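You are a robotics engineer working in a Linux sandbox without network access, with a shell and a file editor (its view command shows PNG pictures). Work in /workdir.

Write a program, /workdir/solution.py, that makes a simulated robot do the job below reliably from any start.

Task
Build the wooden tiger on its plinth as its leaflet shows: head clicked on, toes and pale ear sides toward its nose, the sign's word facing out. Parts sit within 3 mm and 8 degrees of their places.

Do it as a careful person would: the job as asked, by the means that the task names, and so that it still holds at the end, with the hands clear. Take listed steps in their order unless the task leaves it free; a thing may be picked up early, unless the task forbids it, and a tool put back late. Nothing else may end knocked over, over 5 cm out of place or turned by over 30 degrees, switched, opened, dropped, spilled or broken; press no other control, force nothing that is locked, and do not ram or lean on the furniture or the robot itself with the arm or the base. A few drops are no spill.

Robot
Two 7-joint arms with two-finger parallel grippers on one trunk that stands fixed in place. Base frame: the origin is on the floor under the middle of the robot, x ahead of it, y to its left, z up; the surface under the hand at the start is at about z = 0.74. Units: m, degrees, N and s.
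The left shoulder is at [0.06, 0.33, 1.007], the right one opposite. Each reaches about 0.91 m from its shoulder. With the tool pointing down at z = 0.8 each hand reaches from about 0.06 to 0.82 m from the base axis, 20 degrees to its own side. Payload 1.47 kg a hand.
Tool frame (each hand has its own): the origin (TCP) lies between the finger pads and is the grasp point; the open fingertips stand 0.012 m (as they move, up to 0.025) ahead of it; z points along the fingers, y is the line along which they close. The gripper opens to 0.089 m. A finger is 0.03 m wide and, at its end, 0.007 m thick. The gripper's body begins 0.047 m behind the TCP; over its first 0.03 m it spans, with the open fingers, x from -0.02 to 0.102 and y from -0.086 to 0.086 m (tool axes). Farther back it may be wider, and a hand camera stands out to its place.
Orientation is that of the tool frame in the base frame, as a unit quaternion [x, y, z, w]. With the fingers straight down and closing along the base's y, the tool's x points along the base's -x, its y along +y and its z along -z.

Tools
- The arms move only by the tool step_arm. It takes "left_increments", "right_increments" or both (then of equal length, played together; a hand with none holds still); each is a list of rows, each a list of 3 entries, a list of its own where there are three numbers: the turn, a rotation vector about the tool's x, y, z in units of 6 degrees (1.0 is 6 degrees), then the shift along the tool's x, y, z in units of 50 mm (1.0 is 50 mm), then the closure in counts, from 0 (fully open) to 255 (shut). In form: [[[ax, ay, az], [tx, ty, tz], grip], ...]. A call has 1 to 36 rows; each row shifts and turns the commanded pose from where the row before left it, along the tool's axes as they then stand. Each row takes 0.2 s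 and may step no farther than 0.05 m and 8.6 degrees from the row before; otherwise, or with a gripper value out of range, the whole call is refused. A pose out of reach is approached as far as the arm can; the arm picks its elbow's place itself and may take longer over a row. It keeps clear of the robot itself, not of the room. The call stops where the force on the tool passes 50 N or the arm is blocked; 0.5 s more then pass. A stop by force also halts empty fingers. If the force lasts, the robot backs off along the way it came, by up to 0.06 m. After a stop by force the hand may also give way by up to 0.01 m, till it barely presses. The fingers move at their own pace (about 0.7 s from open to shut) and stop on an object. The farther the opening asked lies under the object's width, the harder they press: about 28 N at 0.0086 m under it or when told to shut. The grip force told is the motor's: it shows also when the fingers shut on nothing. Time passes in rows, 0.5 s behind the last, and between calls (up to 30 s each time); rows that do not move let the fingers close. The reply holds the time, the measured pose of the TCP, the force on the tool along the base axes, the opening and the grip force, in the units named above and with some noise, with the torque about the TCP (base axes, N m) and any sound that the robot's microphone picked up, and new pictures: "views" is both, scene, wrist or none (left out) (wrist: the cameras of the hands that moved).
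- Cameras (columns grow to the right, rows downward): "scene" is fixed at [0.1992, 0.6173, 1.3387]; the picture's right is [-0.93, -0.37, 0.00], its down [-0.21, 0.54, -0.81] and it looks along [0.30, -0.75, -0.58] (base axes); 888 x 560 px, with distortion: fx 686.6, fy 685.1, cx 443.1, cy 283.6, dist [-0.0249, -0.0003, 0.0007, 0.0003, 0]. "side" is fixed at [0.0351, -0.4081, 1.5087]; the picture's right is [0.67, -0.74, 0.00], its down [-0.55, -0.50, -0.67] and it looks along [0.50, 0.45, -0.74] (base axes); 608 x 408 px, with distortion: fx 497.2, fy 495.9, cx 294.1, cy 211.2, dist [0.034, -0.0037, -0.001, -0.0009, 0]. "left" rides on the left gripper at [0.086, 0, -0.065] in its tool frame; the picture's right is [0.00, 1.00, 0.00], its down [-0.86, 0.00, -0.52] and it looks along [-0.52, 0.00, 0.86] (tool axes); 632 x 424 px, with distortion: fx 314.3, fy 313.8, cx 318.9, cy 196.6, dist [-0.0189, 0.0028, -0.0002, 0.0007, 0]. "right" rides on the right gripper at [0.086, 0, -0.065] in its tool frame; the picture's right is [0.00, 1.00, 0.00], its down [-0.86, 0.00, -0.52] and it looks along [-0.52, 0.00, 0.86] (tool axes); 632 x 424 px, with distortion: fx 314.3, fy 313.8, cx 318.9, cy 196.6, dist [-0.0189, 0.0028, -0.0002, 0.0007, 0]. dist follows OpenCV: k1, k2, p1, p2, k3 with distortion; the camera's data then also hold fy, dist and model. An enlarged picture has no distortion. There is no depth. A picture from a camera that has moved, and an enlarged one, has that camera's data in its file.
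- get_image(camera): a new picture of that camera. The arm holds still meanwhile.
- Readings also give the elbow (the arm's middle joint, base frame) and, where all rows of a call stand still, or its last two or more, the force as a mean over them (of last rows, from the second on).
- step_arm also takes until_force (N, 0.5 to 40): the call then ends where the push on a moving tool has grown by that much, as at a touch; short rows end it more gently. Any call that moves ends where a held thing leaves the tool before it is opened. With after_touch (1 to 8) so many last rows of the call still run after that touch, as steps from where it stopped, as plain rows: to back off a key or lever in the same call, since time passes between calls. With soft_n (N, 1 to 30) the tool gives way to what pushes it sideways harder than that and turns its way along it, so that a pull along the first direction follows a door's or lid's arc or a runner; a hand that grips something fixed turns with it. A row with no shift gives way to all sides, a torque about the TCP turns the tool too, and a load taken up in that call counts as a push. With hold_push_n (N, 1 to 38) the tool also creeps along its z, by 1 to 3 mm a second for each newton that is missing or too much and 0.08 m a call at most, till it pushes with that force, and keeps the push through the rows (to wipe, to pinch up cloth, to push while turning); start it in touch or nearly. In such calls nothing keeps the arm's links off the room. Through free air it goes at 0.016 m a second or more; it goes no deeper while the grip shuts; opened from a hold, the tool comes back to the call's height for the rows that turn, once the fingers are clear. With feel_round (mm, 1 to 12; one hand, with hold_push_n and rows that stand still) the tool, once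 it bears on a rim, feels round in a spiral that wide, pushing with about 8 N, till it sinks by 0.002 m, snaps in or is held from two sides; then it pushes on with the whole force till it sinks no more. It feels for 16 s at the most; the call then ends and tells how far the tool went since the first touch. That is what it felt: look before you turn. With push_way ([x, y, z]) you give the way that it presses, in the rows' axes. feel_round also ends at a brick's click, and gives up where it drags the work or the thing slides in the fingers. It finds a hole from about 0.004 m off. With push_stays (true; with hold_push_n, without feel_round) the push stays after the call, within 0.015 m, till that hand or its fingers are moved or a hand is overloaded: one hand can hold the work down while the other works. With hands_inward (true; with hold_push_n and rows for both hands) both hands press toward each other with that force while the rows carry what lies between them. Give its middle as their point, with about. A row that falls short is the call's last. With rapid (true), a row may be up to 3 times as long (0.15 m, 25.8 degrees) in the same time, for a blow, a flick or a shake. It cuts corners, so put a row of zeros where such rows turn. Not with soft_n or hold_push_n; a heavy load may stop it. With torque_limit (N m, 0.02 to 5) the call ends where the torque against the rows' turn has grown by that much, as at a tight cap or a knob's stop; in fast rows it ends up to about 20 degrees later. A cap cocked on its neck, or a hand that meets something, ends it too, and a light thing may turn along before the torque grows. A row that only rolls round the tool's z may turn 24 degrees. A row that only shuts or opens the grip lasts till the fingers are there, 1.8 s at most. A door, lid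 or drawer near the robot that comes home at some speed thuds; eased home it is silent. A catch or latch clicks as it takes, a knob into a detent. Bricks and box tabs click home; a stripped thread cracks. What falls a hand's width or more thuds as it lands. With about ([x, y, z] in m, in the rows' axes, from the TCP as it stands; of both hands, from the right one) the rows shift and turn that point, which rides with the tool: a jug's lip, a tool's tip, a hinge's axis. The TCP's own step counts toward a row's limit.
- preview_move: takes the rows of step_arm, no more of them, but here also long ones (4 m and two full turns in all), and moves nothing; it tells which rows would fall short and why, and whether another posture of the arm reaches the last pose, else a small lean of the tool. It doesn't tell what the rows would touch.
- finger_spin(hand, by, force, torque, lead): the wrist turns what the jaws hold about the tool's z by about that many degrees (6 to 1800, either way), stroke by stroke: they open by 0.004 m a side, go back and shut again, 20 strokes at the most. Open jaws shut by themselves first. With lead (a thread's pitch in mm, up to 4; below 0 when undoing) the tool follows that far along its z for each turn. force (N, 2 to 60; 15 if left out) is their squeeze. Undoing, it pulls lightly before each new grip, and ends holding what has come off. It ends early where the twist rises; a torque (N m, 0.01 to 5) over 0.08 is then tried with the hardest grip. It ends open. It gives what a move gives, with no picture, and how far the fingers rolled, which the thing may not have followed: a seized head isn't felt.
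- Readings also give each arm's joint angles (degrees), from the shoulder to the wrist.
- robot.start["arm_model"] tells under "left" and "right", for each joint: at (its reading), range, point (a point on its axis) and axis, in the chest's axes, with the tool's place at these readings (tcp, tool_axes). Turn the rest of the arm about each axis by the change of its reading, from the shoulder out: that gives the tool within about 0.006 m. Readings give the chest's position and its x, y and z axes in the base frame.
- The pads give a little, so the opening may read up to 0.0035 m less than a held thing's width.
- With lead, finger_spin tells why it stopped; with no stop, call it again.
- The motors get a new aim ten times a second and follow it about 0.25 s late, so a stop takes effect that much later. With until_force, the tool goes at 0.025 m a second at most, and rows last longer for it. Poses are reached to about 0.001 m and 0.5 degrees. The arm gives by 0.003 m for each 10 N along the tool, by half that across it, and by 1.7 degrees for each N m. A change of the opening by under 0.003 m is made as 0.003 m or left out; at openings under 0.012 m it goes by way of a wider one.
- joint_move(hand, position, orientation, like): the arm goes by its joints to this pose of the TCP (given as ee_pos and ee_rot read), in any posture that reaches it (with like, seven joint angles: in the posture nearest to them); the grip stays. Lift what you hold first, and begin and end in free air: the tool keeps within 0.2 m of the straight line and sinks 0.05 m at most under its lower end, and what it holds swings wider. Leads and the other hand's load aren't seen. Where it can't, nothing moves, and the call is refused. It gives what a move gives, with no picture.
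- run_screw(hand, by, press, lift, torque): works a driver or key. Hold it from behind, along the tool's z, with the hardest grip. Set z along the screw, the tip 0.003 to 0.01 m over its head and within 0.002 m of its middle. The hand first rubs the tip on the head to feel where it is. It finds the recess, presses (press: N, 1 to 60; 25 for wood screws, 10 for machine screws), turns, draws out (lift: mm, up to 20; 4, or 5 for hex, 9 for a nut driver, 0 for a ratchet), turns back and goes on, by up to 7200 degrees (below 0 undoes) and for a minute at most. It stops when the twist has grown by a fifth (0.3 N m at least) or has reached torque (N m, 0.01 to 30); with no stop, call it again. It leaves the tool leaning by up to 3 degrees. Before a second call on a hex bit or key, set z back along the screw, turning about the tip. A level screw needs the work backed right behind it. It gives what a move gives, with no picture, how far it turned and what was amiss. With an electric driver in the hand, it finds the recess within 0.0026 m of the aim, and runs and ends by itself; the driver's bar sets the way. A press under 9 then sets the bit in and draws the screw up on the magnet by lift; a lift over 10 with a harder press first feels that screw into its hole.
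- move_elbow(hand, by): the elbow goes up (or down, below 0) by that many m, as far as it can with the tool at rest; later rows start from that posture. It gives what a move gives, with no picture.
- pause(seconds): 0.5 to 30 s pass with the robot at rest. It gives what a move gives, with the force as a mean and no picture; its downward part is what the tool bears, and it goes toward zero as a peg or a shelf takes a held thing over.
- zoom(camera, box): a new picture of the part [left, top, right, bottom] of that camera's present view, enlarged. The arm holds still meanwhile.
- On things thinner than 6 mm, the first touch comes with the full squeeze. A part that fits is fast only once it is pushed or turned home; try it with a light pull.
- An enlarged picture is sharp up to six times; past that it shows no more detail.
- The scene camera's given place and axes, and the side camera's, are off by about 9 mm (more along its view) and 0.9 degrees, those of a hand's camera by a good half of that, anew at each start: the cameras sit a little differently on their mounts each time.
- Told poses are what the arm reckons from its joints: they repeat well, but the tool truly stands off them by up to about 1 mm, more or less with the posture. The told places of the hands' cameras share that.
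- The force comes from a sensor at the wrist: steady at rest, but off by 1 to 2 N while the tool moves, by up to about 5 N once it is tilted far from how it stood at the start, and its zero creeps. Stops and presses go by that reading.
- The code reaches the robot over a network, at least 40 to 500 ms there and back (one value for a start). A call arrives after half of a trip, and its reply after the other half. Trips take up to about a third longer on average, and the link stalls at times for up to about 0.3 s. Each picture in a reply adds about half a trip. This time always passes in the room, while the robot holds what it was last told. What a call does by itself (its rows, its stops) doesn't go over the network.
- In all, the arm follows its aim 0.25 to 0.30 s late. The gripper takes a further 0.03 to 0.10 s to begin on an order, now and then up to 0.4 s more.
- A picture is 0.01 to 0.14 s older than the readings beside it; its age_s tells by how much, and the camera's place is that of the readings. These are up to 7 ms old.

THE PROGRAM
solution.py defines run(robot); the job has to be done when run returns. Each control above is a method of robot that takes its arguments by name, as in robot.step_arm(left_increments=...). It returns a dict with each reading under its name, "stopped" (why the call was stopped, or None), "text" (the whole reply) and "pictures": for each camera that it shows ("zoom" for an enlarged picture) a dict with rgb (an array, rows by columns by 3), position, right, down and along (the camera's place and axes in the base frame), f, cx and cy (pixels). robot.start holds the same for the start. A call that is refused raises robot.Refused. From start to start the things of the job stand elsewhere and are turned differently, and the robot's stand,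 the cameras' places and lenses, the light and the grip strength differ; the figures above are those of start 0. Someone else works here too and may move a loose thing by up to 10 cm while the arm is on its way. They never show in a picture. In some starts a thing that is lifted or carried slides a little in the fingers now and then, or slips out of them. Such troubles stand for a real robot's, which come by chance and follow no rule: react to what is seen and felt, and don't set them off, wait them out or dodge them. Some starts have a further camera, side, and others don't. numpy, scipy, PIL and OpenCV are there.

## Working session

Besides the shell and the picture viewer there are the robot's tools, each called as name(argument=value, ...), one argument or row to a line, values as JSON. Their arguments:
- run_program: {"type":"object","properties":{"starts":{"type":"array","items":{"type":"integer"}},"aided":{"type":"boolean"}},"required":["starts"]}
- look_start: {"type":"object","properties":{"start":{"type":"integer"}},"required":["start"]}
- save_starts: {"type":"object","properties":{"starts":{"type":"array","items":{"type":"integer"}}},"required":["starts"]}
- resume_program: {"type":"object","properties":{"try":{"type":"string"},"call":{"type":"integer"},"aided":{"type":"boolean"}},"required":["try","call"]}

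Start 0 reads:
time: 0.0
left_ee_pos: [0.4342, 0.1599, 1.0615]
left_ee_rot: [-0.001, 1.0, 0.0, -0.001]
left_ft_force: [0.0, 0.0, 0.0]
left_torque: [0.0, 0.0, 0.0]
left_finger_gap: 0.0887
left_grip_force: 0.1
left_joint angles: [39.9, -13.6, -13.6, 115.2, -3.2, 78.1, -152.6]
left_elbow: [0.053, 0.3517, 1.304]
right_ee_pos: [0.5448, -0.2369, 0.9932]
right_ee_rot: [-0.001, 1.0, 0.0, 0.001]
right_ft_force: [0.0, 0.0, 0.0]
right_torque: [0.0, 0.0, 0.0]
right_finger_gap: 0.0887
right_grip_force: 0.1
right_joint angles: [-64.8, 30.7, 90.5, 106.7, -31.8, 75.9, -145.7]
right_elbow: [0.1711, -0.4429, 1.2589]
chest position: [0.0001, 0.0001, 1.0071]
chest axes: [[1.0, 0.0004, 0.0], [-0.0004, 1.0, 0.0], [0.0, 0.0, 1.0]]
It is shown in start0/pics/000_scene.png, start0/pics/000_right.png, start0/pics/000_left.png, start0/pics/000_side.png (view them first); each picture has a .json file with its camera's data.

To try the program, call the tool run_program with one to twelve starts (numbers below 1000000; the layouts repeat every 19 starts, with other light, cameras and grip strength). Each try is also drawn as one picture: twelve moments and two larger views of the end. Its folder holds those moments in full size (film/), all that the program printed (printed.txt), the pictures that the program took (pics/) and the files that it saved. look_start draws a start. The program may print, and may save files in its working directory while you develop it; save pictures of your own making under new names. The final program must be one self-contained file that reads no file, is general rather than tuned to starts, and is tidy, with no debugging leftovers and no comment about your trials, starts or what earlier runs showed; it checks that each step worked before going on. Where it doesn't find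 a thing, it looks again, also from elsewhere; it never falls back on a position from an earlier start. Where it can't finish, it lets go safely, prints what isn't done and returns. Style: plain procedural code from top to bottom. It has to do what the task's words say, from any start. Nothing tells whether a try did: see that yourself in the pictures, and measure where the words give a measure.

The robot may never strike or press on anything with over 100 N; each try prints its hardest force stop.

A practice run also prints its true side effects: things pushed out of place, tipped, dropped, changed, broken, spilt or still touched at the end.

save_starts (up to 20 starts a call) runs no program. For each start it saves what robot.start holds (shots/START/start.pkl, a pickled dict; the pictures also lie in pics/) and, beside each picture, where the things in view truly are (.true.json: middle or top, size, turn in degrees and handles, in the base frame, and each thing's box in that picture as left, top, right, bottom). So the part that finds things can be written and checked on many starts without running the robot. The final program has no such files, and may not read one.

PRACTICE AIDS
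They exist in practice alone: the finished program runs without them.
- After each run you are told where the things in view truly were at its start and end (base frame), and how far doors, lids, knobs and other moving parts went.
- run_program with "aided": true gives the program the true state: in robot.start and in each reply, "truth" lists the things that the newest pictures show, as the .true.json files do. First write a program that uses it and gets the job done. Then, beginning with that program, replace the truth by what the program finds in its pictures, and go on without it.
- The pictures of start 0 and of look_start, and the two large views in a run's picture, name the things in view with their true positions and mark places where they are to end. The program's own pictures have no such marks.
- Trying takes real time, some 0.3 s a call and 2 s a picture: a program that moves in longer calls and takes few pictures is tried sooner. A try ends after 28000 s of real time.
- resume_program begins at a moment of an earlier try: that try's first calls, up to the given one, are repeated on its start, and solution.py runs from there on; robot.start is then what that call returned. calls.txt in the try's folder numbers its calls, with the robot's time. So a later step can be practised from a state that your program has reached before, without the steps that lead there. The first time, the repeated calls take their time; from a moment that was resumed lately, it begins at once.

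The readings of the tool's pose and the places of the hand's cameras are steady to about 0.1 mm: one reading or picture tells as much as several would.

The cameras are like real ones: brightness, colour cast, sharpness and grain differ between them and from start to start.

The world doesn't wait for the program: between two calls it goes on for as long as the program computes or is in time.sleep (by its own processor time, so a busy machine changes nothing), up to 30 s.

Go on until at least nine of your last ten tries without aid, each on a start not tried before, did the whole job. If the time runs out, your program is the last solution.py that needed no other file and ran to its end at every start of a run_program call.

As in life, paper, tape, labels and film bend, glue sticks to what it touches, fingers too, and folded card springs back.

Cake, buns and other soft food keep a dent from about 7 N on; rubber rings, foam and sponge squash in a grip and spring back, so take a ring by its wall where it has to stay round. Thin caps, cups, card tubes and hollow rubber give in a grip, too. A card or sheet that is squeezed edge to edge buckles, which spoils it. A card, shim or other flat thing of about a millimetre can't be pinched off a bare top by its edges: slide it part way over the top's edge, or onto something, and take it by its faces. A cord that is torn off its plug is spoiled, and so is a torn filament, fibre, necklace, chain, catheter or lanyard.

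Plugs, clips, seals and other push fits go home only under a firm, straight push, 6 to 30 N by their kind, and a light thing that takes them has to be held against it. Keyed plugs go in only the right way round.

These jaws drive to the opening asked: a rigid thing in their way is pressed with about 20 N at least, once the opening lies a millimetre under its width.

```bash
cd /workdir; ls -laR . | head -60; cat start0/pics/*.json; nproc; free -g; python3 -c "import cv2,scipy,numpy;print(cv2.__version__,scipy.__version__,numpy.__version__)"; pip list 2>/dev/null
```

```text
.:
total 16
drwxr-xr-x  4 agent agent 4096 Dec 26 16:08 .
drwxr-xr-x 22 root  root  4096 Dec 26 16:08 ..
drwxr-xr-x  2 agent agent 4096 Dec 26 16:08 pics
drwxr-xr-x  3 agent agent 4096 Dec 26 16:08 start0

./pics:
total 8
drwxr-xr-x 2 agent agent 4096 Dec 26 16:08 .
drwxr-xr-x 4 agent agent 4096 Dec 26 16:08 ..

./start0:
total 12
drwxr-xr-x 3 agent agent 4096 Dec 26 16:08 .
drwxr-xr-x 4 agent agent 4096 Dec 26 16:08 ..
drwxr-xr-x 2 agent agent 4096 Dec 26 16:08 pics

./start0/pics:
total 1696
drwxr-xr-x 2 agent agent   4096 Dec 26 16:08 .
drwxr-xr-x 3 agent agent   4096 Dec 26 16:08 ..
-rw-r--r-- 1 agent agent    276 Jan  1  1970 000_left.json
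-rw-r--r-- 1 agent agent 367384 Jan  1  1970 000_left.png
-rw-r--r-- 1 agent agent    273 Jan  1  1970 000_right.json
-rw-r--r-- 1 agent agent 413752 Jan  1  1970 000_right.png
-rw-r--r-- 1 agent agent    276 Jan  1  1970 000_scene.json
-rw-r--r-- 1 agent agent 583656 Jan  1  1970 000_scene.png
-rw-r--r-- 1 agent agent    277 Jan  1  1970 000_side.json
-rw-r--r-- 1 agent agent 338561 Jan  1  1970 000_side.png
{"position": [0.3477, 0.1592, 1.1268], "right": [-0.0003, 1.0, -0.0003], "down": [0.8563, 0.0004, 0.5166], "along": [0.5166, -0.0001, -0.8563], "f": 314.3, "cx": 318.9, "cy": 196.6, "fy": 313.8, "dist": [-0.0189, 0.0028, -0.0002, 0.0007, 0], "model": "radial", "age_s": 0.052}{"position": [0.4588, -0.2366, 1.0575], "right": [-0.001, 1.0, -0.0005], "down": [0.8554, 0.0012, 0.518], "along": [0.518, 0.0001, -0.8554], "f": 314.3, "cx": 318.9, "cy": 196.6, "fy": 313.8, "dist": [-0.0189, 0.0028, -0.0002, 0.0007, 0], "model": "radial", "age_s": 0.021}{"position": [0.1992, 0.6173, 1.3387], "right": [-0.93, -0.3677, 0.0], "down": [-0.2149, 0.5437, -0.8113], "along": [0.2983, -0.7545, -0.5846], "f": 686.6, "cx": 443.1, "cy": 283.6, "fy": 685.1, "dist": [-0.0249, -0.0003, 0.0007, 0.0003, 0], "model": "radial", "age_s": 0.062}{"position": [0.0351, -0.4081, 1.5087], "right": [0.6714, -0.7411, 0.0], "down": [-0.5474, -0.4959, -0.6741], "along": [0.4996, 0.4526, -0.7386], "f": 497.2, "cx": 294.1, "cy": 211.2, "fy": 495.9, "dist": [0.034, -0.0037, -0.001, -0.0009, 0], "model": "radial", "age_s": 0.099}2
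               total        used        free      shared  buff/cache   available
Mem:               3           0           3           0           0           3
Swap:              0           0           0
4.12.0 1.16.1 2.3.5
```

View /workdir/start0/pics/000_scene.png

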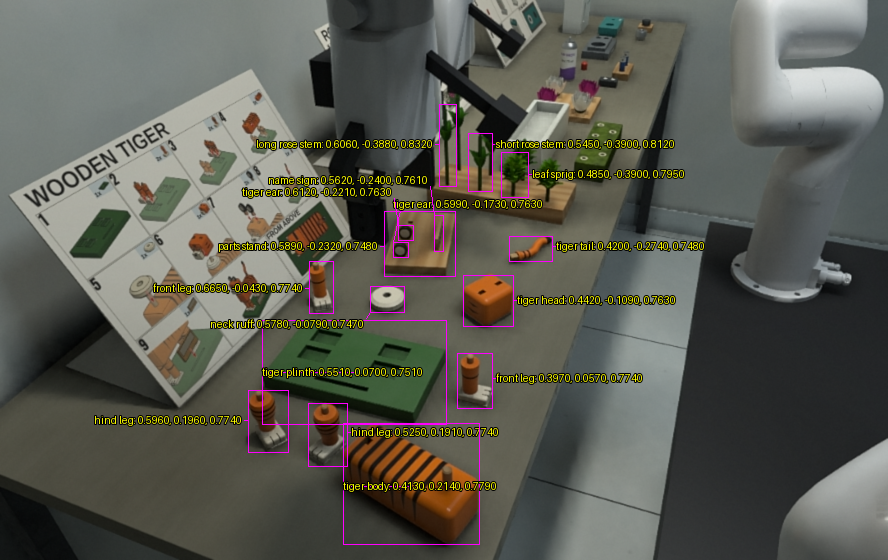

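View /workdir/start0/pics/000_right.png

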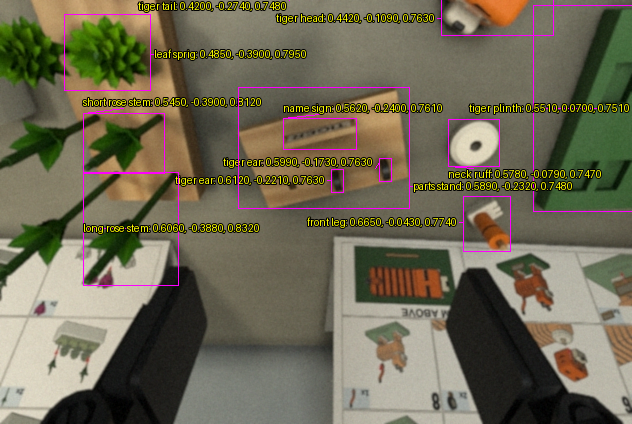

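View /workdir/start0/pics/000_left.png

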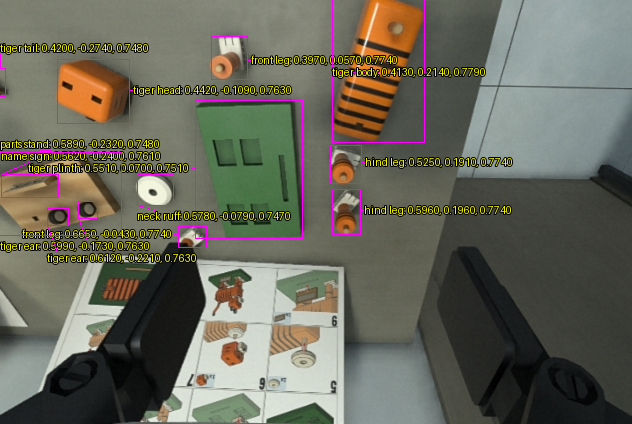

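View /workdir/start0/pics/000_side.png

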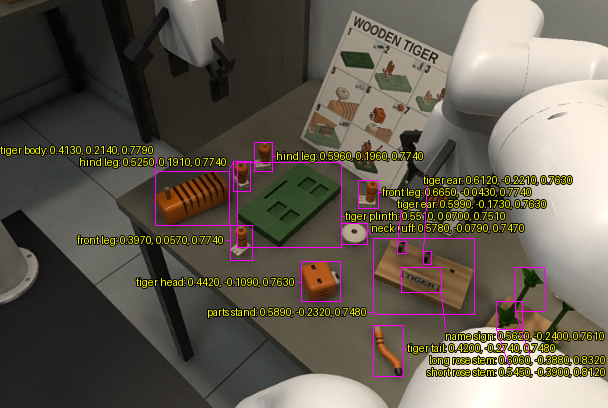

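save_starts(
  starts=[0,1,2,3,4,5,6,7,8,9,10,11,12,13,14,15,16,17,18],
)

```text
shots/0: start.pkl, pics/000_scene.true.json, pics/000_right.true.json, pics/000_left.true.json, pics/000_side.true.json
shots/1: start.pkl, pics/000_scene.true.json, pics/000_right.true.json, pics/000_left.true.json, pics/000_side.true.json
shots/2: start.pkl, pics/000_scene.true.json, pics/000_right.true.json, pics/000_left.true.json, pics/000_side.true.json
shots/3: start.pkl, pics/000_scene.true.json, pics/000_right.true.json, pics/000_left.true.json, pics/000_side.true.json
shots/4: start.pkl, pics/000_scene.true.json, pics/000_right.true.json, pics/000_left.true.json, pics/000_side.true.json
shots/5: start.pkl, pics/000_scene.true.json, pics/000_right.true.json, pics/000_left.true.json, pics/000_side.true.json
shots/6: start.pkl, pics/000_scene.true.json, pics/000_right.true.json, pics/000_left.true.json, pics/000_side.true.json
shots/7: start.pkl, pics/000_scene.true.json, pics/000_right.true.json, pics/000_left.true.json, pics/000_side.true.json
shots/8: start.pkl, pics/000_scene.true.json, pics/000_right.true.json, pics/000_left.true.json, pics/000_side.true.json
shots/9: start.pkl, pics/000_scene.true.json, pics/000_right.true.json, pics/000_left.true.json, pics/000_side.true.json
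shots/10: start.pkl, pics/000_scene.true.json, pics/000_right.true.json, pics/000_left.true.json, pics/000_side.true.json
shots/11: start.pkl, pics/000_scene.true.json, pics/000_right.true.json, pics/000_left.true.json, pics/000_side.true.json
shots/12: start.pkl, pics/000_scene.true.json, pics/000_right.true.json, pics/000_left.true.json, pics/000_side.true.json
shots/13: start.pkl, pics/000_scene.true.json, pics/000_right.true.json, pics/000_left.true.json, pics/000_side.true.json
shots/14: start.pkl, pics/000_scene.true.json, pics/000_right.true.json, pics/000_left.true.json, pics/000_side.true.json
shots/15: start.pkl, pics/000_scene.true.json, pics/000_right.true.json, pics/000_left.true.json, pics/000_side.true.json
shots/16: start.pkl, pics/000_scene.true.json, pics/000_right.true.json, pics/000_left.true.json, pics/000_side.true.json
shots/17: start.pkl, pics/000_scene.true.json, pics/000_right.true.json, pics/000_left.true.json, pics/000_side.true.json
shots/18: start.pkl, pics/000_scene.true.json, pics/000_right.true.json, pics/000_left.true.json, pics/000_side.true.json
```

```bash
cd /workdir; ls -R shots/0; cat shots/0/pics/000_scene.true.json; echo; python3 -c "
import pickle
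d=pickle.load(open('shots/0/start.pkl','rb'))
for k,v in d.items():
    if k=='pictures':
        for c,p in v.items():
            print(c,{a:(b.shape if a=='rgb' else b) for a,b in p.items()})
    else: print(k,repr(v))
"
```

```text
shots/0:
pics
start.pkl

shots/0/pics:
000_left.json
000_left.png
000_left.true.json
000_right.json
000_right.png
000_right.true.json
000_scene.json
000_scene.png
000_scene.true.json
000_side.json
000_side.png
000_side.true.json
{"time_s": 0.0, "things": [{"name": "tiger plinth", "centre": [0.551, 0.07, 0.751], "size": [0.2, 0.115, 0.022], "yaw": -178.0, "tilt": 0, "foot_top_z": [0.74, 0.762], "box": [262, 320, 446, 424]}, {"name": "front leg", "centre": [0.665, -0.043, 0.774], "size": [0.036, 0.024, 0.069], "yaw": -51.0, "tilt": 0, "foot_top_z": [0.74, 0.809], "box": [309, 261, 333, 313]}, {"name": "front leg", "centre": [0.397, 0.057, 0.774], "size": [0.036, 0.024, 0.069], "yaw": 2.0, "tilt": 0, "foot_top_z": [0.74, 0.809], "box": [457, 353, 492, 408]}, {"name": "hind leg", "centre": [0.596, 0.196, 0.774], "size": [0.038, 0.028, 0.069], "yaw": -33.0, "tilt": 0, "foot_top_z": [0.74, 0.809], "box": [248, 390, 288, 452]}, {"name": "hind leg", "centre": [0.525, 0.191, 0.774], "size": [0.038, 0.028, 0.069], "yaw": -106.0, "tilt": 0, "foot_top_z": [0.74, 0.809], "box": [308, 403, 347, 466]}, {"name": "tiger body", "centre": [0.413, 0.214, 0.779], "size": [0.14, 0.056, 0.079], "yaw": -14.0, "tilt": 0, "foot_top_z": [0.74, 0.819], "box": [343, 423, 479, 544]}, {"name": "neck ruff", "centre": [0.578, -0.079, 0.747], "size": [0.049, 0.049, 0.015], "yaw": -157.0, "tilt": 0, "foot_top_z": [0.74, 0.755], "box": [370, 286, 404, 312]}, {"name": "tiger ear", "centre": [0.599, -0.173, 0.763], "size": [0.008, 0.023, 0.034], "yaw": -75.0, "tilt": 0, "foot_top_z":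 [0.746, 0.78], "box": [393, 242, 408, 257]}, {"name": "tiger ear", "centre": [0.612, -0.221, 0.763], "size": [0.008, 0.023, 0.034], "yaw": -75.0, "tilt": 0, "foot_top_z": [0.746, 0.78], "box": [398, 225, 413, 240]}, {"name": "tiger tail", "centre": [0.42, -0.274, 0.748], "size": [0.036, 0.016, 0.088], "yaw": -44.0, "tilt": 95, "foot_top_z": [0.732, 0.763], "box": [509, 236, 552, 261]}, {"name": "name sign", "centre": [0.562, -0.24, 0.761], "size": [0.07, 0.006, 0.034], "yaw": -75.0, "tilt": 0, "foot_top_z": [0.744, 0.778], "box": [434, 215, 443, 251]}, {"name": "tiger head", "centre": [0.442, -0.109, 0.763], "size": [0.064, 0.056, 0.046], "yaw": 151.0, "tilt": 0, "foot_top_z": [0.74, 0.786], "box": [463, 275, 513, 326]}, {"name": "long rose stem", "centre": [0.606, -0.388, 0.832], "size": [0.04, 0.04, 0.174], "yaw": -90.0, "tilt": 1, "foot_top_z": [0.745, 0.919], "box": [439, 104, 456, 186]}, {"name": "short rose stem", "centre": [0.545, -0.39, 0.812], "size": [0.04, 0.04, 0.134], "yaw": -90.0, "tilt": 0, "foot_top_z": [0.745, 0.879], "box": [468, 133, 492, 191]}, {"name": "leaf sprig", "centre": [0.485, -0.39, 0.795], "size": [0.044, 0.044, 0.101], "yaw": -90.0, "tilt": 0, "foot_top_z": [0.745, 0.846], "box": [501, 152, 528, 197]}, {"name": "parts stand", "centre": [0.589, -0.232, 0.748], "size": [0.16, 0.095, 0.017], "yaw": -75.0, "tilt": 0, "foot_top_z": [0.74, 0.757], "box": [384, 211, 455, 276]}]}
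stopped None
text 'time: 0.0\nleft_ee_pos: [0.4342, 0.1599, 1.0615]\nleft_ee_rot: [-0.001, 1.0, 0.0, -0.001]\nleft_ft_force: [0.0, 0.0, 0.0]\nleft_torque: [0.0, 0.0, 0.0]\nleft_finger_gap: 0.0887\nleft_grip_force: 0.1\nleft_joint angles: [39.9, -13.6, -13.6, 115.2, -3.2, 78.1, -152.6]\nleft_elbow: [0.053, 0.3517, 1.304]\nright_ee_pos: [0.5448, -0.2369, 0.9932]\nright_ee_rot: [-0.001, 1.0, 0.0, 0.001]\nright_ft_force: [0.0, 0.0, 0.0]\nright_torque: [0.0, 0.0, 0.0]\nright_finger_gap: 0.0887\nright_grip_force: 0.1\nright_joint angles: [-64.8, 30.7, 90.5, 106.7, -31.8, 75.9, -145.7]\nright_elbow: [0.1711, -0.4429, 1.2589]\nchest position: [0.0001, 0.0001, 1.0071]\nchest axes: [[1.0, 0.0004, 0.0], [-0.0004, 1.0, 0.0], [0.0, 0.0, 1.0]]'
time 0.0
left_ee_pos [0.4342, 0.1599, 1.0615]
left_ee_rot [-0.001, 1.0, 0.0, -0.001]
left_ft_force [0.0, 0.0, 0.0]
left_torque [0.0, 0.0, 0.0]
left_finger_gap 0.0887
left_grip_force 0.1
left_joint angles [39.9, -13.6, -13.6, 115.2, -3.2, 78.1, -152.6]
left_elbow [0.053, 0.3517, 1.304]
right_ee_pos [0.5448, -0.2369, 0.9932]
right_ee_rot [-0.001, 1.0, 0.0, 0.001]
right_ft_force [0.0, 0.0, 0.0]
right_torque [0.0, 0.0, 0.0]
right_finger_gap 0.0887
right_grip_force 0.1
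right_joint angles [-64.8, 30.7, 90.5, 106.7, -31.8, 75.9, -145.7]
right_elbow [0.1711, -0.4429, 1.2589]
chest position [0.0001, 0.0001, 1.0071]
chest axes [[1.0, 0.0004, 0.0], [-0.0004, 1.0, 0.0], [0.0, 0.0, 1.0]]
scene {'position': array([0.1992, 0.6173, 1.3387]), 'right': array([-0.93  , -0.3677,  0.    ]), 'down': array([-0.2149,  0.5437, -0.8113]), 'along': array([ 0.2983, -0.7545, -0.5846]), 'f': 686.6, 'cx': 443.1, 'cy': 283.6, 'fy': 685.1, 'dist': array([-0.0249, -0.0003,  0.0007,  0.0003,  0.    ]), 'model': 'radial', 'age_s': 0.062, 'rgb': (560, 888, 3)}
right {'position': array([ 0.4588, -0.2366,  1.0575]), 'right': array([-1.e-03,  1.e+00, -5.e-04]), 'down': array([0.8554, 0.0012, 0.518 ]), 'along': array([ 5.180e-01,  1.000e-04, -8.554e-01]), 'f': 314.3, 'cx': 318.9, 'cy': 196.6, 'fy': 313.8, 'dist': array([-0.0189,  0.0028, -0.0002,  0.0007,  0.    ]), 'model': 'radial', 'age_s': 0.021, 'rgb': (424, 632, 3)}
left {'position': array([0.3477, 0.1592, 1.1268]), 'right': array([-3.e-04,  1.e+00, -3.e-04]), 'down': array([8.563e-01, 4.000e-04, 5.166e-01]), 'along': array([ 5.166e-01, -1.000e-04, -8.563e-01]), 'f': 314.3, 'cx': 318.9, 'cy': 196.6, 'fy': 313.8, 'dist': array([-0.0189,  0.0028, -0.0002,  0.0007,  0.    ]), 'model': 'radial', 'age_s': 0.052, 'rgb': (424, 632, 3)}
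side {'position': array([ 0.0351, -0.4081,  1.5087]), 'right': array([ 0.6714, -0.7411,  0.    ]), 'down': array([-0.5474, -0.4959, -0.6741]), 'along': array([ 0.4996,  0.4526, -0.7386]), 'f': 497.2, 'cx': 294.1, 'cy': 211.2, 'fy': 495.9, 'dist': array([ 0.034 , -0.0037, -0.001 , -0.0009,  0.    ]), 'model': 'radial', 'age_s': 0.099, 'rgb': (408, 608, 3)}
arm_model {'left': {'at': [39.91, -13.6, -13.61, 115.24, -3.22, 78.06, -152.63], 'range': [[-175.0, 175.0], [-116.0, 118.0], [-175.0, 175.0], [-3.0, 181.0], [-175.0, 175.0], [-95.0, 178.0], [-175.0, 175.0]], 'point': [[0.06, 0.33, 0.0], [0.06, 0.33, 0.0], [0.0072, 0.3742, 0.2848], [0.0531, 0.3518, 0.2968], [0.367, 0.1945, 0.3013], [0.367, 0.1945, 0.3013], [0.4345, 0.1596, 0.2043]], 'axis': [[0.0, 0.0, -1.0], [0.6415, 0.7671, 0.0], [0.1803, -0.1508, -0.972], [0.4481, 0.8923, -0.0553], [-0.8689, 0.4493, 0.2077], [0.4592, 0.8883, -0.0004], [0.0009, -0.0001, 1.0]], 'slides': [False, False, False, False, False, False, False], 'tcp': [0.4343, 0.1596, 0.0545], 'tool_axes': [[-1.0, -0.0006, 0.0009], [-0.0006, 1.0, 0.0001], [-0.0009, 0.0001, -1.0]]}, 'right': {'at': [-64.77, 30.74, 90.52, 106.66, -31.84, 75.94, -145.69], 'range': [[-175.0, 175.0], [-116.0, 118.0], [-175.0, 175.0], [-3.0, 181.0], [-175.0, 175.0], [-95.0, 178.0], [-175.0, 175.0]], 'point': [[0.06, -0.33, 0.0], [0.06, -0.33, 0.0], [0.1239, -0.4655, 0.2518], [0.1712, -0.4427, 0.2521], [0.4817, -0.2798, 0.2331], [0.4817, -0.2798, 0.2331], [0.5445, -0.237, 0.1361]], 'axis': [[0.0, 0.0, 1.0], [0.9046, 0.4263, 0.0], [0.2179, -0.4624, 0.8595], [-0.3745, 0.7736, 0.5112], [0.8009, 0.5477, -0.2421], [-0.5647, 0.8253, -0.0009], [0.0012, -0.0002, -1.0]], 'slides': [False, False, False, False, False, False, False], 'tcp': [0.5447, -0.237, -0.0137], 'tool_axes': [[-1.0, -0.0013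, -0.0012], [-0.0013, 1.0, -0.0002], [0.0012, -0.0002, -1.0]]}}
```

```bash
cd /workdir; cat > sheet.py <<'E'
import sys, numpy as np
from PIL import Image, ImageDraw
def sheet(files, out, cols=3, w=None, labels=None):
    ims=[Image.open(f).convert('RGB') if isinstance(f,str) else Image.fromarray(f) for f in files]
    if w: ims=[i.resize((w,int(i.height*w/i.width)),Image.LANCZOS) for i in ims]
    W=max(i.width for i in ims);H=max(i.height for i in ims)
    rows=(len(ims)+cols-1)//cols
    S=Image.new('RGB',(W*cols,H*rows))
    for k,i in enumerate(ims):
        S.paste(i,((k%cols)*W,(k//cols)*H))
        t=labels[k] if labels else (files[k] if isinstance(files[k],str) else str(k))
        ImageDraw.Draw(S).text(((k%cols)*W+3,(k//cols)*H+3),str(t)[-40:],fill=(255,255,0))
    S.save(out)
if __name__=='__main__':
    sheet(sys.argv[4:],sys.argv[1],int(sys.argv[2]),int(sys.argv[3]) or None)
E
python3 sheet.py /tmp/a.png 3 640 shots/{1,2,3,4,5,6,7,8,9}/pics/000_scene.png;python3 sheet.py /tmp/b.png 3 640 shots/{10,11,12,13,14,15,16,17,18}/pics/000_scene.png
python3 - <<'E'
import json,glob,pickle
for s in range(19):
    T={}
    for f in glob.glob(f'shots/{s}/pics/*.true.json'):
        for t in json.load(open(f))['things']:
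            T[(t['name'],tuple(t['centre']))]=t
    d=pickle.load(open(f'shots/{s}/start.pkl','rb'))
    print(s,d['left_ee_pos'],d['right_ee_pos'],d['chest position'],list(d['pictures']))
    if s<4:
      for k in sorted(T): 
        t=T[k];print('   ',t['name'],t['centre'],t['size'],t['yaw'],t['tilt'],t['foot_top_z'])
E
```

```text
0 [0.4342, 0.1599, 1.0615] [0.5448, -0.2369, 0.9932] [0.0001, 0.0001, 1.0071] ['scene', 'right', 'left', 'side']
    front leg [0.397, 0.057, 0.774] [0.036, 0.024, 0.069] 2.0 0 [0.74, 0.809]
    front leg [0.665, -0.043, 0.774] [0.036, 0.024, 0.069] -51.0 0 [0.74, 0.809]
    hind leg [0.525, 0.191, 0.774] [0.038, 0.028, 0.069] -106.0 0 [0.74, 0.809]
    hind leg [0.596, 0.196, 0.774] [0.038, 0.028, 0.069] -33.0 0 [0.74, 0.809]
    leaf sprig [0.485, -0.39, 0.795] [0.044, 0.044, 0.101] -90.0 0 [0.745, 0.846]
    long rose stem [0.606, -0.388, 0.832] [0.04, 0.04, 0.174] -90.0 1 [0.745, 0.919]
    name sign [0.562, -0.24, 0.761] [0.07, 0.006, 0.034] -75.0 0 [0.744, 0.778]
    neck ruff [0.578, -0.079, 0.747] [0.049, 0.049, 0.015] -157.0 0 [0.74, 0.755]
    parts stand [0.589, -0.232, 0.748] [0.16, 0.095, 0.017] -75.0 0 [0.74, 0.757]
    short rose stem [0.545, -0.39, 0.812] [0.04, 0.04, 0.134] -90.0 0 [0.745, 0.879]
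    tiger body [0.413, 0.214, 0.779] [0.14, 0.056, 0.079] -14.0 0 [0.74, 0.819]
    tiger ear [0.599, -0.173, 0.763] [0.008, 0.023, 0.034] -75.0 0 [0.746, 0.78]
    tiger ear [0.612, -0.221, 0.763] [0.008, 0.023, 0.034] -75.0 0 [0.746, 0.78]
    tiger head [0.442, -0.109, 0.763] [0.064, 0.056, 0.046] 151.0 0 [0.74, 0.786]
    tiger plinth [0.551, 0.07, 0.751] [0.2, 0.115, 0.022] -178.0 0 [0.74, 0.762]
    tiger tail [0.42, -0.274, 0.748] [0.036, 0.016, 0.088] -44.0 95 [0.732, 0.763]
1 [0.3881, 0.252, 1.0497] [0.3882, -0.0552, 1.0822] [0.0001, -0.0001, 1.0071] ['scene', 'right', 'left', 'side']
    front leg [0.303, 0.246, 0.774] [0.036, 0.024, 0.069] -134.0 0 [0.74, 0.809]
    front leg [0.544, 0.433, 0.774] [0.036, 0.024, 0.069] -105.0 0 [0.74, 0.809]
    hind leg [0.309, 0.347, 0.774] [0.038, 0.028, 0.069] -139.0 0 [0.74, 0.809]
    hind leg [0.524, 0.156, 0.774] [0.038, 0.028, 0.069] -159.0 0 [0.74, 0.809]
    leaf sprig [0.325, -0.24, 0.795] [0.044, 0.044, 0.101] -90.0 0 [0.745, 0.846]
    leaf sprig [0.385, -0.24, 0.795] [0.044, 0.044, 0.101] -90.0 0 [0.745, 0.846]
    long rose stem [0.505, -0.239, 0.832] [0.04, 0.04, 0.174] -90.0 1 [0.745, 0.919]
    name sign [0.403, -0.078, 0.761] [0.07, 0.006, 0.034] -87.0 0 [0.744, 0.778]
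    neck ruff [0.545, 0.051, 0.747] [0.049, 0.049, 0.015] 14.0 0 [0.74, 0.755]
    short rose stem [0.445, -0.24, 0.812] [0.04, 0.04, 0.134] -90.0 0 [0.745, 0.879]
    tiger body [0.443, 0.358, 0.779] [0.14, 0.056, 0.079] -126.0 0 [0.74, 0.819]
    tiger ear [0.452, -0.02, 0.763] [0.008, 0.023, 0.034] -87.0 0 [0.746, 0.78]
    tiger ear [0.455, -0.07, 0.763] [0.008, 0.023, 0.034] -87.0 0 [0.746, 0.78]
    tiger head [0.255, 0.01, 0.763] [0.064, 0.056, 0.046] 16.0 0 [0.74, 0.786]
    tiger plinth [0.408, 0.161, 0.751] [0.2, 0.115, 0.022] -91.0 0 [0.74, 0.762]
    tiger tail [0.334, -0.117, 0.747] [0.036, 0.016, 0.088] 174.0 95 [0.733, 0.762]
2 [0.4779, 0.2375, 0.9885] [0.3734, -0.1179, 1.0736] [0.0001, -0.0, 1.0069] ['scene', 'right', 'left', 'side']
    front leg [0.359, 0.111, 0.774] [0.036, 0.024, 0.069] -32.0 0 [0.74, 0.809]
    front leg [0.372, 0.227, 0.774] [0.036, 0.024, 0.069] 92.0 0 [0.74, 0.809]
    hind leg [0.491, 0.321, 0.774] [0.038, 0.028, 0.069] 53.0 0 [0.74, 0.809]
    hind leg [0.499, 0.245, 0.774] [0.038, 0.028, 0.069] 177.0 0 [0.74, 0.809]
    leaf sprig [0.425, -0.34, 0.795] [0.044, 0.044, 0.101] -90.0 0 [0.745, 0.846]
    leaf sprig [0.485, -0.34, 0.795] [0.044, 0.044, 0.101] -90.0 0 [0.745, 0.846]
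    name sign [0.537, -0.155, 0.761] [0.07, 0.006, 0.034] -90.0 0 [0.744, 0.778]
    neck ruff [0.699, -0.224, 0.747] [0.049, 0.049, 0.015] -154.0 0 [0.74, 0.755]
    parts stand [0.565, -0.155, 0.748] [0.16, 0.095, 0.017] -90.0 0 [0.74, 0.757]
    short rose stem [0.545, -0.34, 0.812] [0.04, 0.04, 0.134] -90.0 0 [0.745, 0.879]
    tiger body [0.602, 0.288, 0.779] [0.14, 0.056, 0.079] -117.0 0 [0.74, 0.819]
    tiger ear [0.59, -0.15, 0.763] [0.008, 0.023, 0.034] -90.0 0 [0.746, 0.78]
    tiger ear [0.59, -0.1, 0.763] [0.008, 0.023, 0.034] -90.0 0 [0.746, 0.78]
    tiger head [0.445, -0.066, 0.763] [0.064, 0.056, 0.046] 58.0 0 [0.74, 0.786]
    tiger plinth [0.555, 0.077, 0.751] [0.2, 0.115, 0.022] 173.0 0 [0.74, 0.762]
    tiger tail [0.644, -0.054, 0.748] [0.036, 0.016, 0.088] 129.0 95 [0.732, 0.763]
3 [0.4578, 0.1866, 1.0474] [0.4387, -0.1494, 1.0525] [-0.0, 0.0001, 1.0068] ['scene', 'right', 'left', 'side']
    front leg [0.349, 0.153, 0.774] [0.036, 0.024, 0.069] -153.0 0 [0.74, 0.809]
    front leg [0.426, 0.198, 0.774] [0.036, 0.024, 0.069] 143.0 0 [0.74, 0.809]
    hind leg [0.286, 0.025, 0.774] [0.038, 0.028, 0.069] -172.0 0 [0.74, 0.809]
    hind leg [0.435, 0.268, 0.774] [0.038, 0.028, 0.069] 23.0 0 [0.74, 0.809]
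    leaf sprig [0.385, -0.39, 0.795] [0.044, 0.044, 0.101] -90.0 0 [0.745, 0.846]
    long rose stem [0.506, -0.388, 0.832] [0.04, 0.04, 0.174] -90.0 1 [0.745, 0.919]
    name sign [0.481, -0.234, 0.761] [0.07, 0.006, 0.034] -73.0 0 [0.744, 0.778]
    neck ruff [0.545, -0.063, 0.747] [0.049, 0.049, 0.015] 138.0 0 [0.74, 0.755]
    parts stand [0.508, -0.226, 0.748] [0.16, 0.095, 0.017] -73.0 0 [0.74, 0.757]
    short rose stem [0.445, -0.39, 0.812] [0.04, 0.04, 0.134] -90.0 0 [0.745, 0.879]
    tiger body [0.561, 0.168, 0.779] [0.14, 0.056, 0.079] 80.0 0 [0.74, 0.819]
    tiger ear [0.516, -0.166, 0.763] [0.008, 0.023, 0.034] -73.0 0 [0.746, 0.78]
    tiger ear [0.53, -0.214, 0.763] [0.008, 0.023, 0.034] -73.0 0 [0.746, 0.78]
    tiger head [0.318, -0.258, 0.763] [0.064, 0.056, 0.046] -73.0 0 [0.74, 0.786]
    tiger plinth [0.389, 0.003, 0.751] [0.2, 0.115, 0.022] -87.0 0 [0.74, 0.762]
    tiger tail [0.527, 0.04, 0.747] [0.036, 0.016, 0.088] -50.0 95 [0.733, 0.762]
4 [0.3112, 0.642, 0.9931] [0.3711, -0.1247, 1.0705] [0.0, 0.0001, 1.0069] ['scene', 'right', 'left', 'side']
5 [0.4047, 0.4376, 1.0832] [0.4625, -0.0109, 0.9851] [0.0001, -0.0001, 1.0069] ['scene', 'right', 'left', 'side']
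6 [0.4055, 0.2236, 1.0545] [0.4557, -0.0808, 1.0028] [-0.0, -0.0001, 1.007] ['scene', 'right', 'left', 'side']
7 [0.4569, 0.0738, 1.047] [0.473, -0.2951, 1.0159] [0.0, -0.0001, 1.007] ['scene', 'right', 'left', 'side']
8 [0.4042, 0.2251, 1.0576] [0.455, -0.0866, 0.9938] [0.0001, 0.0001, 1.0069] ['scene', 'right', 'left', 'side']
9 [0.4321, 0.1645, 1.0403] [0.5085, -0.2165, 0.9858] [0.0001, -0.0001, 1.0072] ['scene', 'right', 'left', 'side']
10 [0.4583, 0.1961, 1.0606] [0.4037, -0.2255, 1.0828] [-0.0002, -0.0002, 1.007] ['scene', 'right', 'left', 'side']
11 [0.4101, 0.2145, 1.0898] [0.3797, -0.0957, 1.0828] [-0.0001, 0.0, 1.007] ['scene', 'right', 'left', 'side']
12 [0.4388, 0.1473, 1.0547] [0.4032, -0.226, 1.0534] [-0.0001, -0.0001, 1.0072] ['scene', 'right', 'left', 'side']
13 [0.428, 0.176, 1.0141] [0.4359, -0.155, 1.039] [0.0001, -0.0, 1.0069] ['scene', 'right', 'left', 'side']
14 [0.4613, 0.4454, 0.9948] [0.4944, -0.0252, 1.0326] [0.0002, 0.0001, 1.007] ['scene', 'right', 'left', 'side']
15 [0.4257, 0.1824, 1.0612] [0.4316, -0.168, 1.0602] [0.0001, -0.0, 1.0069] ['scene', 'right', 'left', 'side']
16 [0.4756, 0.243, 0.9828] [0.5504, -0.2221, 0.9909] [-0.0002, -0.0002, 1.0069] ['scene', 'right', 'left', 'side']
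17 [0.4246, 0.184, 1.0385] [0.4276, -0.1773, 1.016] [-0.0, 0.0002, 1.007] ['scene', 'right', 'left', 'side']
18 [0.3643, 0.1437, 1.0826] [0.4408, -0.1401, 1.0193] [-0.0, 0.0, 1.007] ['scene', 'right', 'left', 'side']
```

View /tmp/a.png

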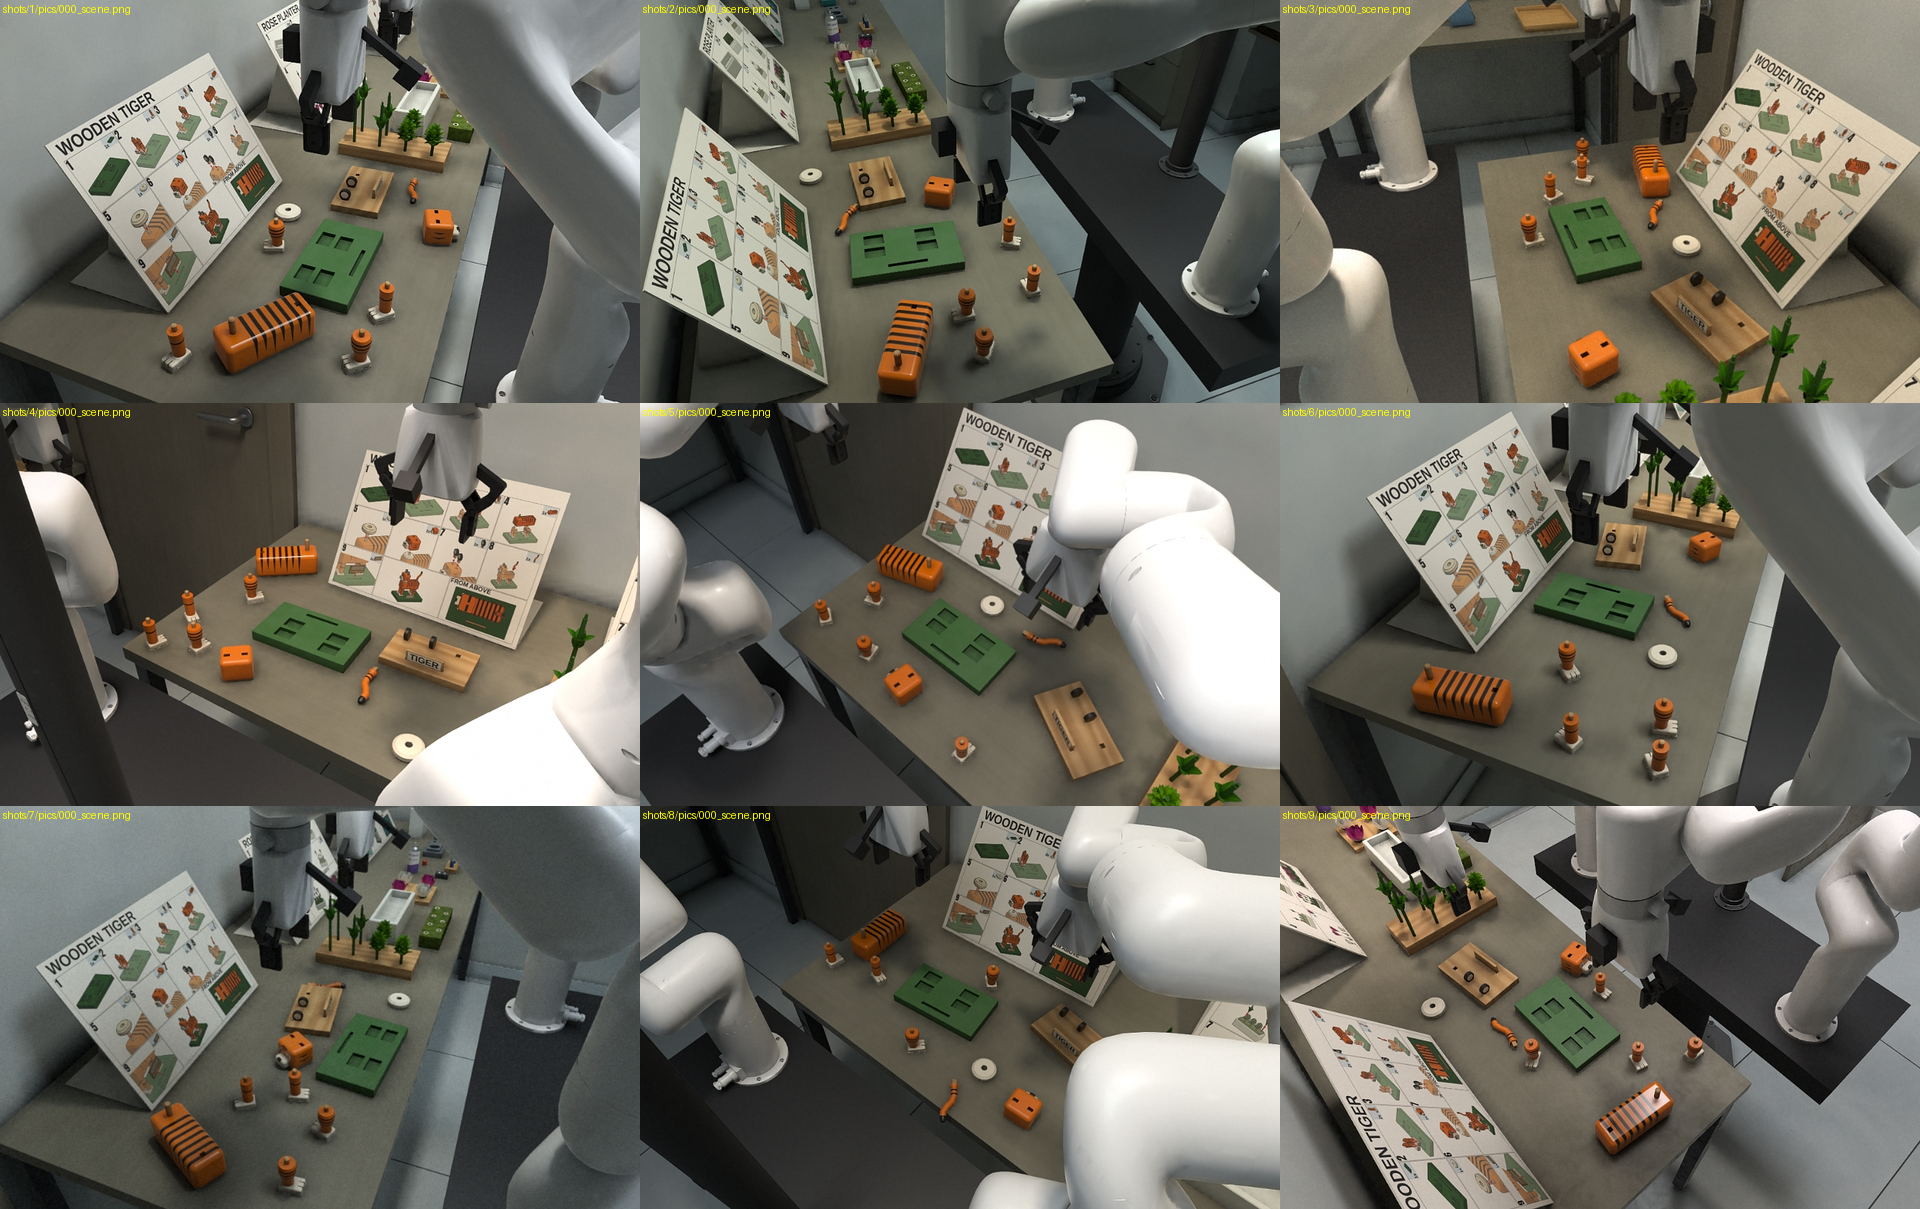

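View /tmp/b.png

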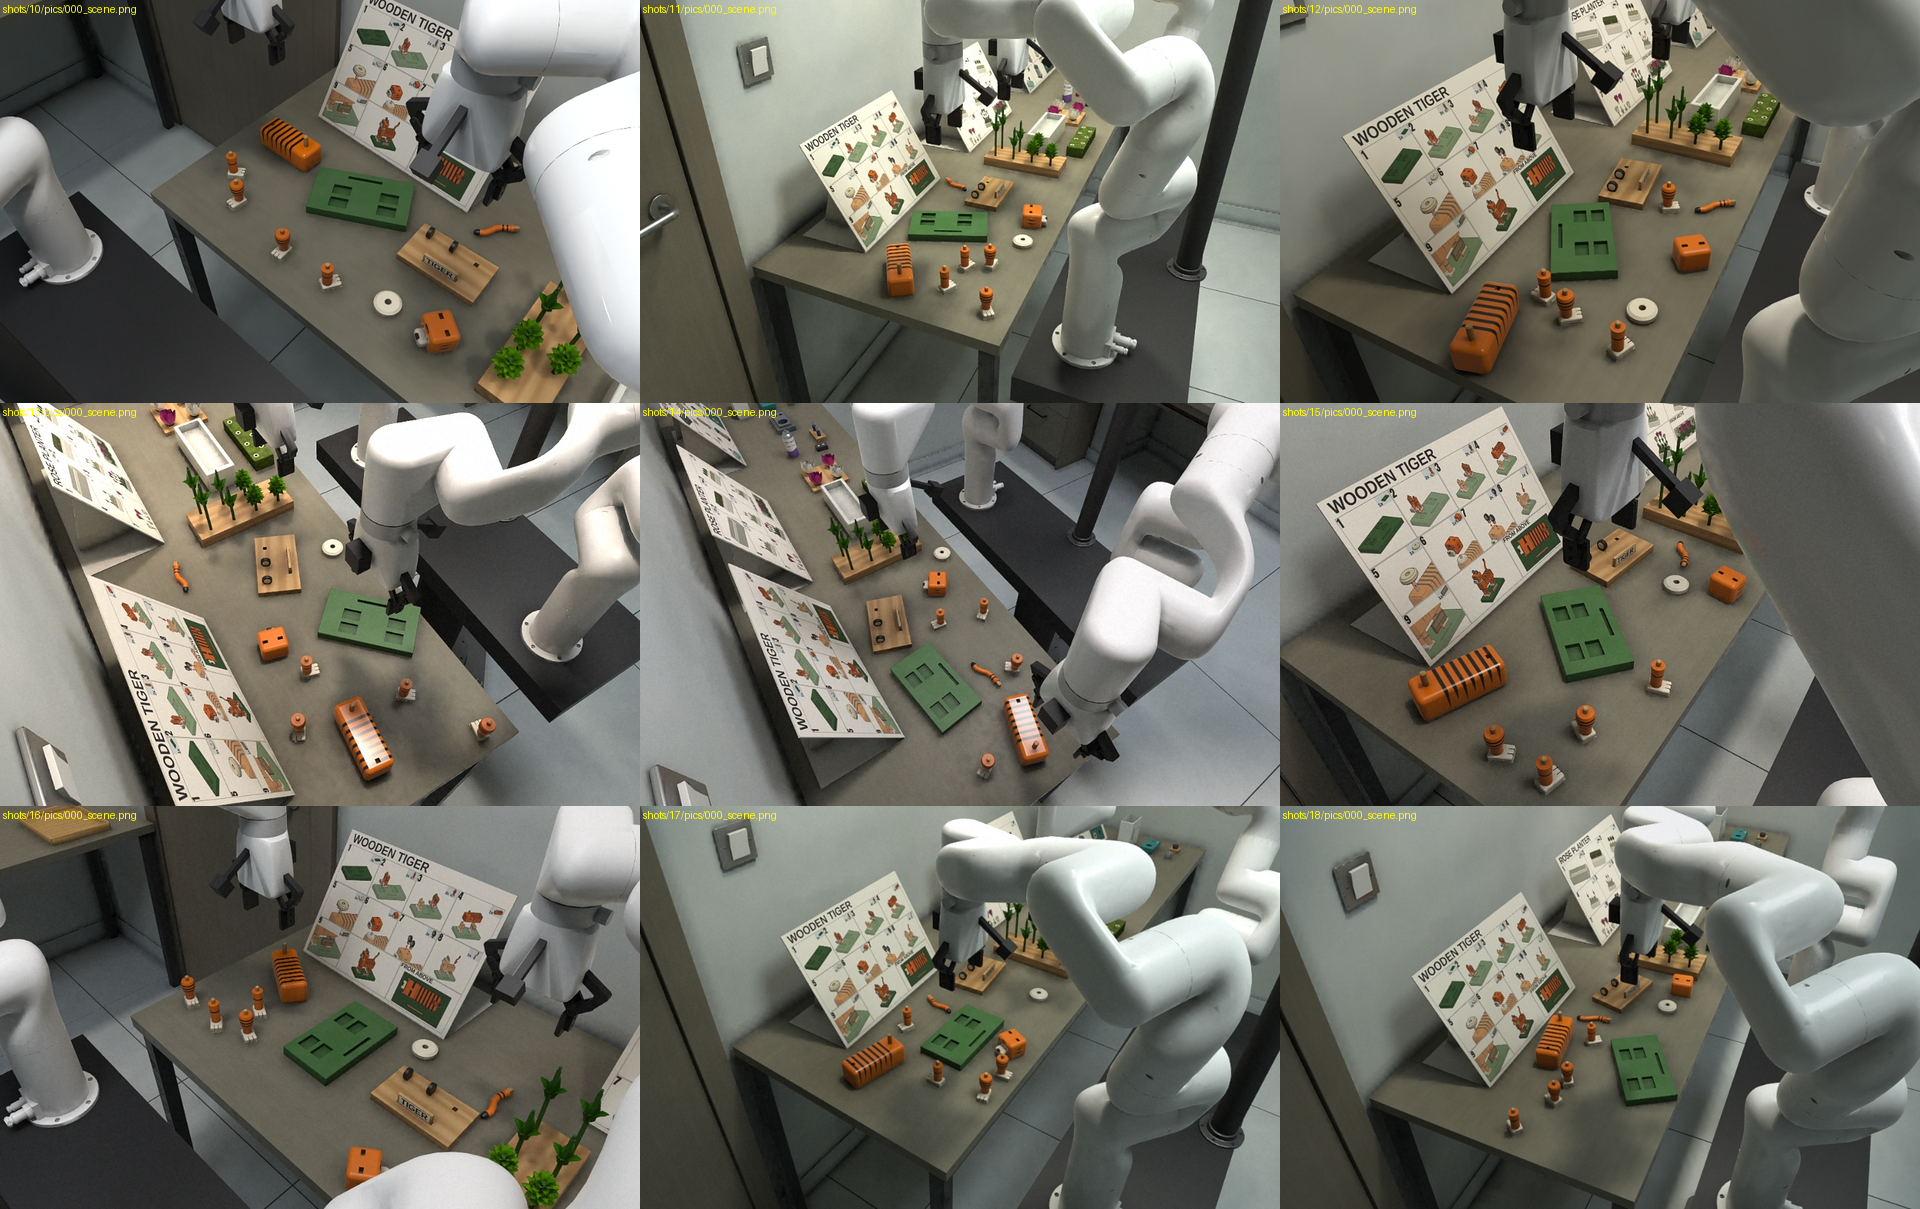

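```bash
cd /workdir; cat > solution.py <<'E'
import numpy as np
from PIL import Image
def run(robot):
    k=0
    for box in ([430,30,720,215],[470,45,610,135],[570,75,720,170],[440,100,580,190],[550,130,700,225],[415,150,565,250],[520,200,680,320]):
        r=robot.zoom(camera='scene',box=box)
        p=r['pictures']['zoom']
        print(p['rgb'].shape,{a:b for a,b in p.items() if a!='rgb'})
        print(r['text'])
E
```

```text
(no output)
```

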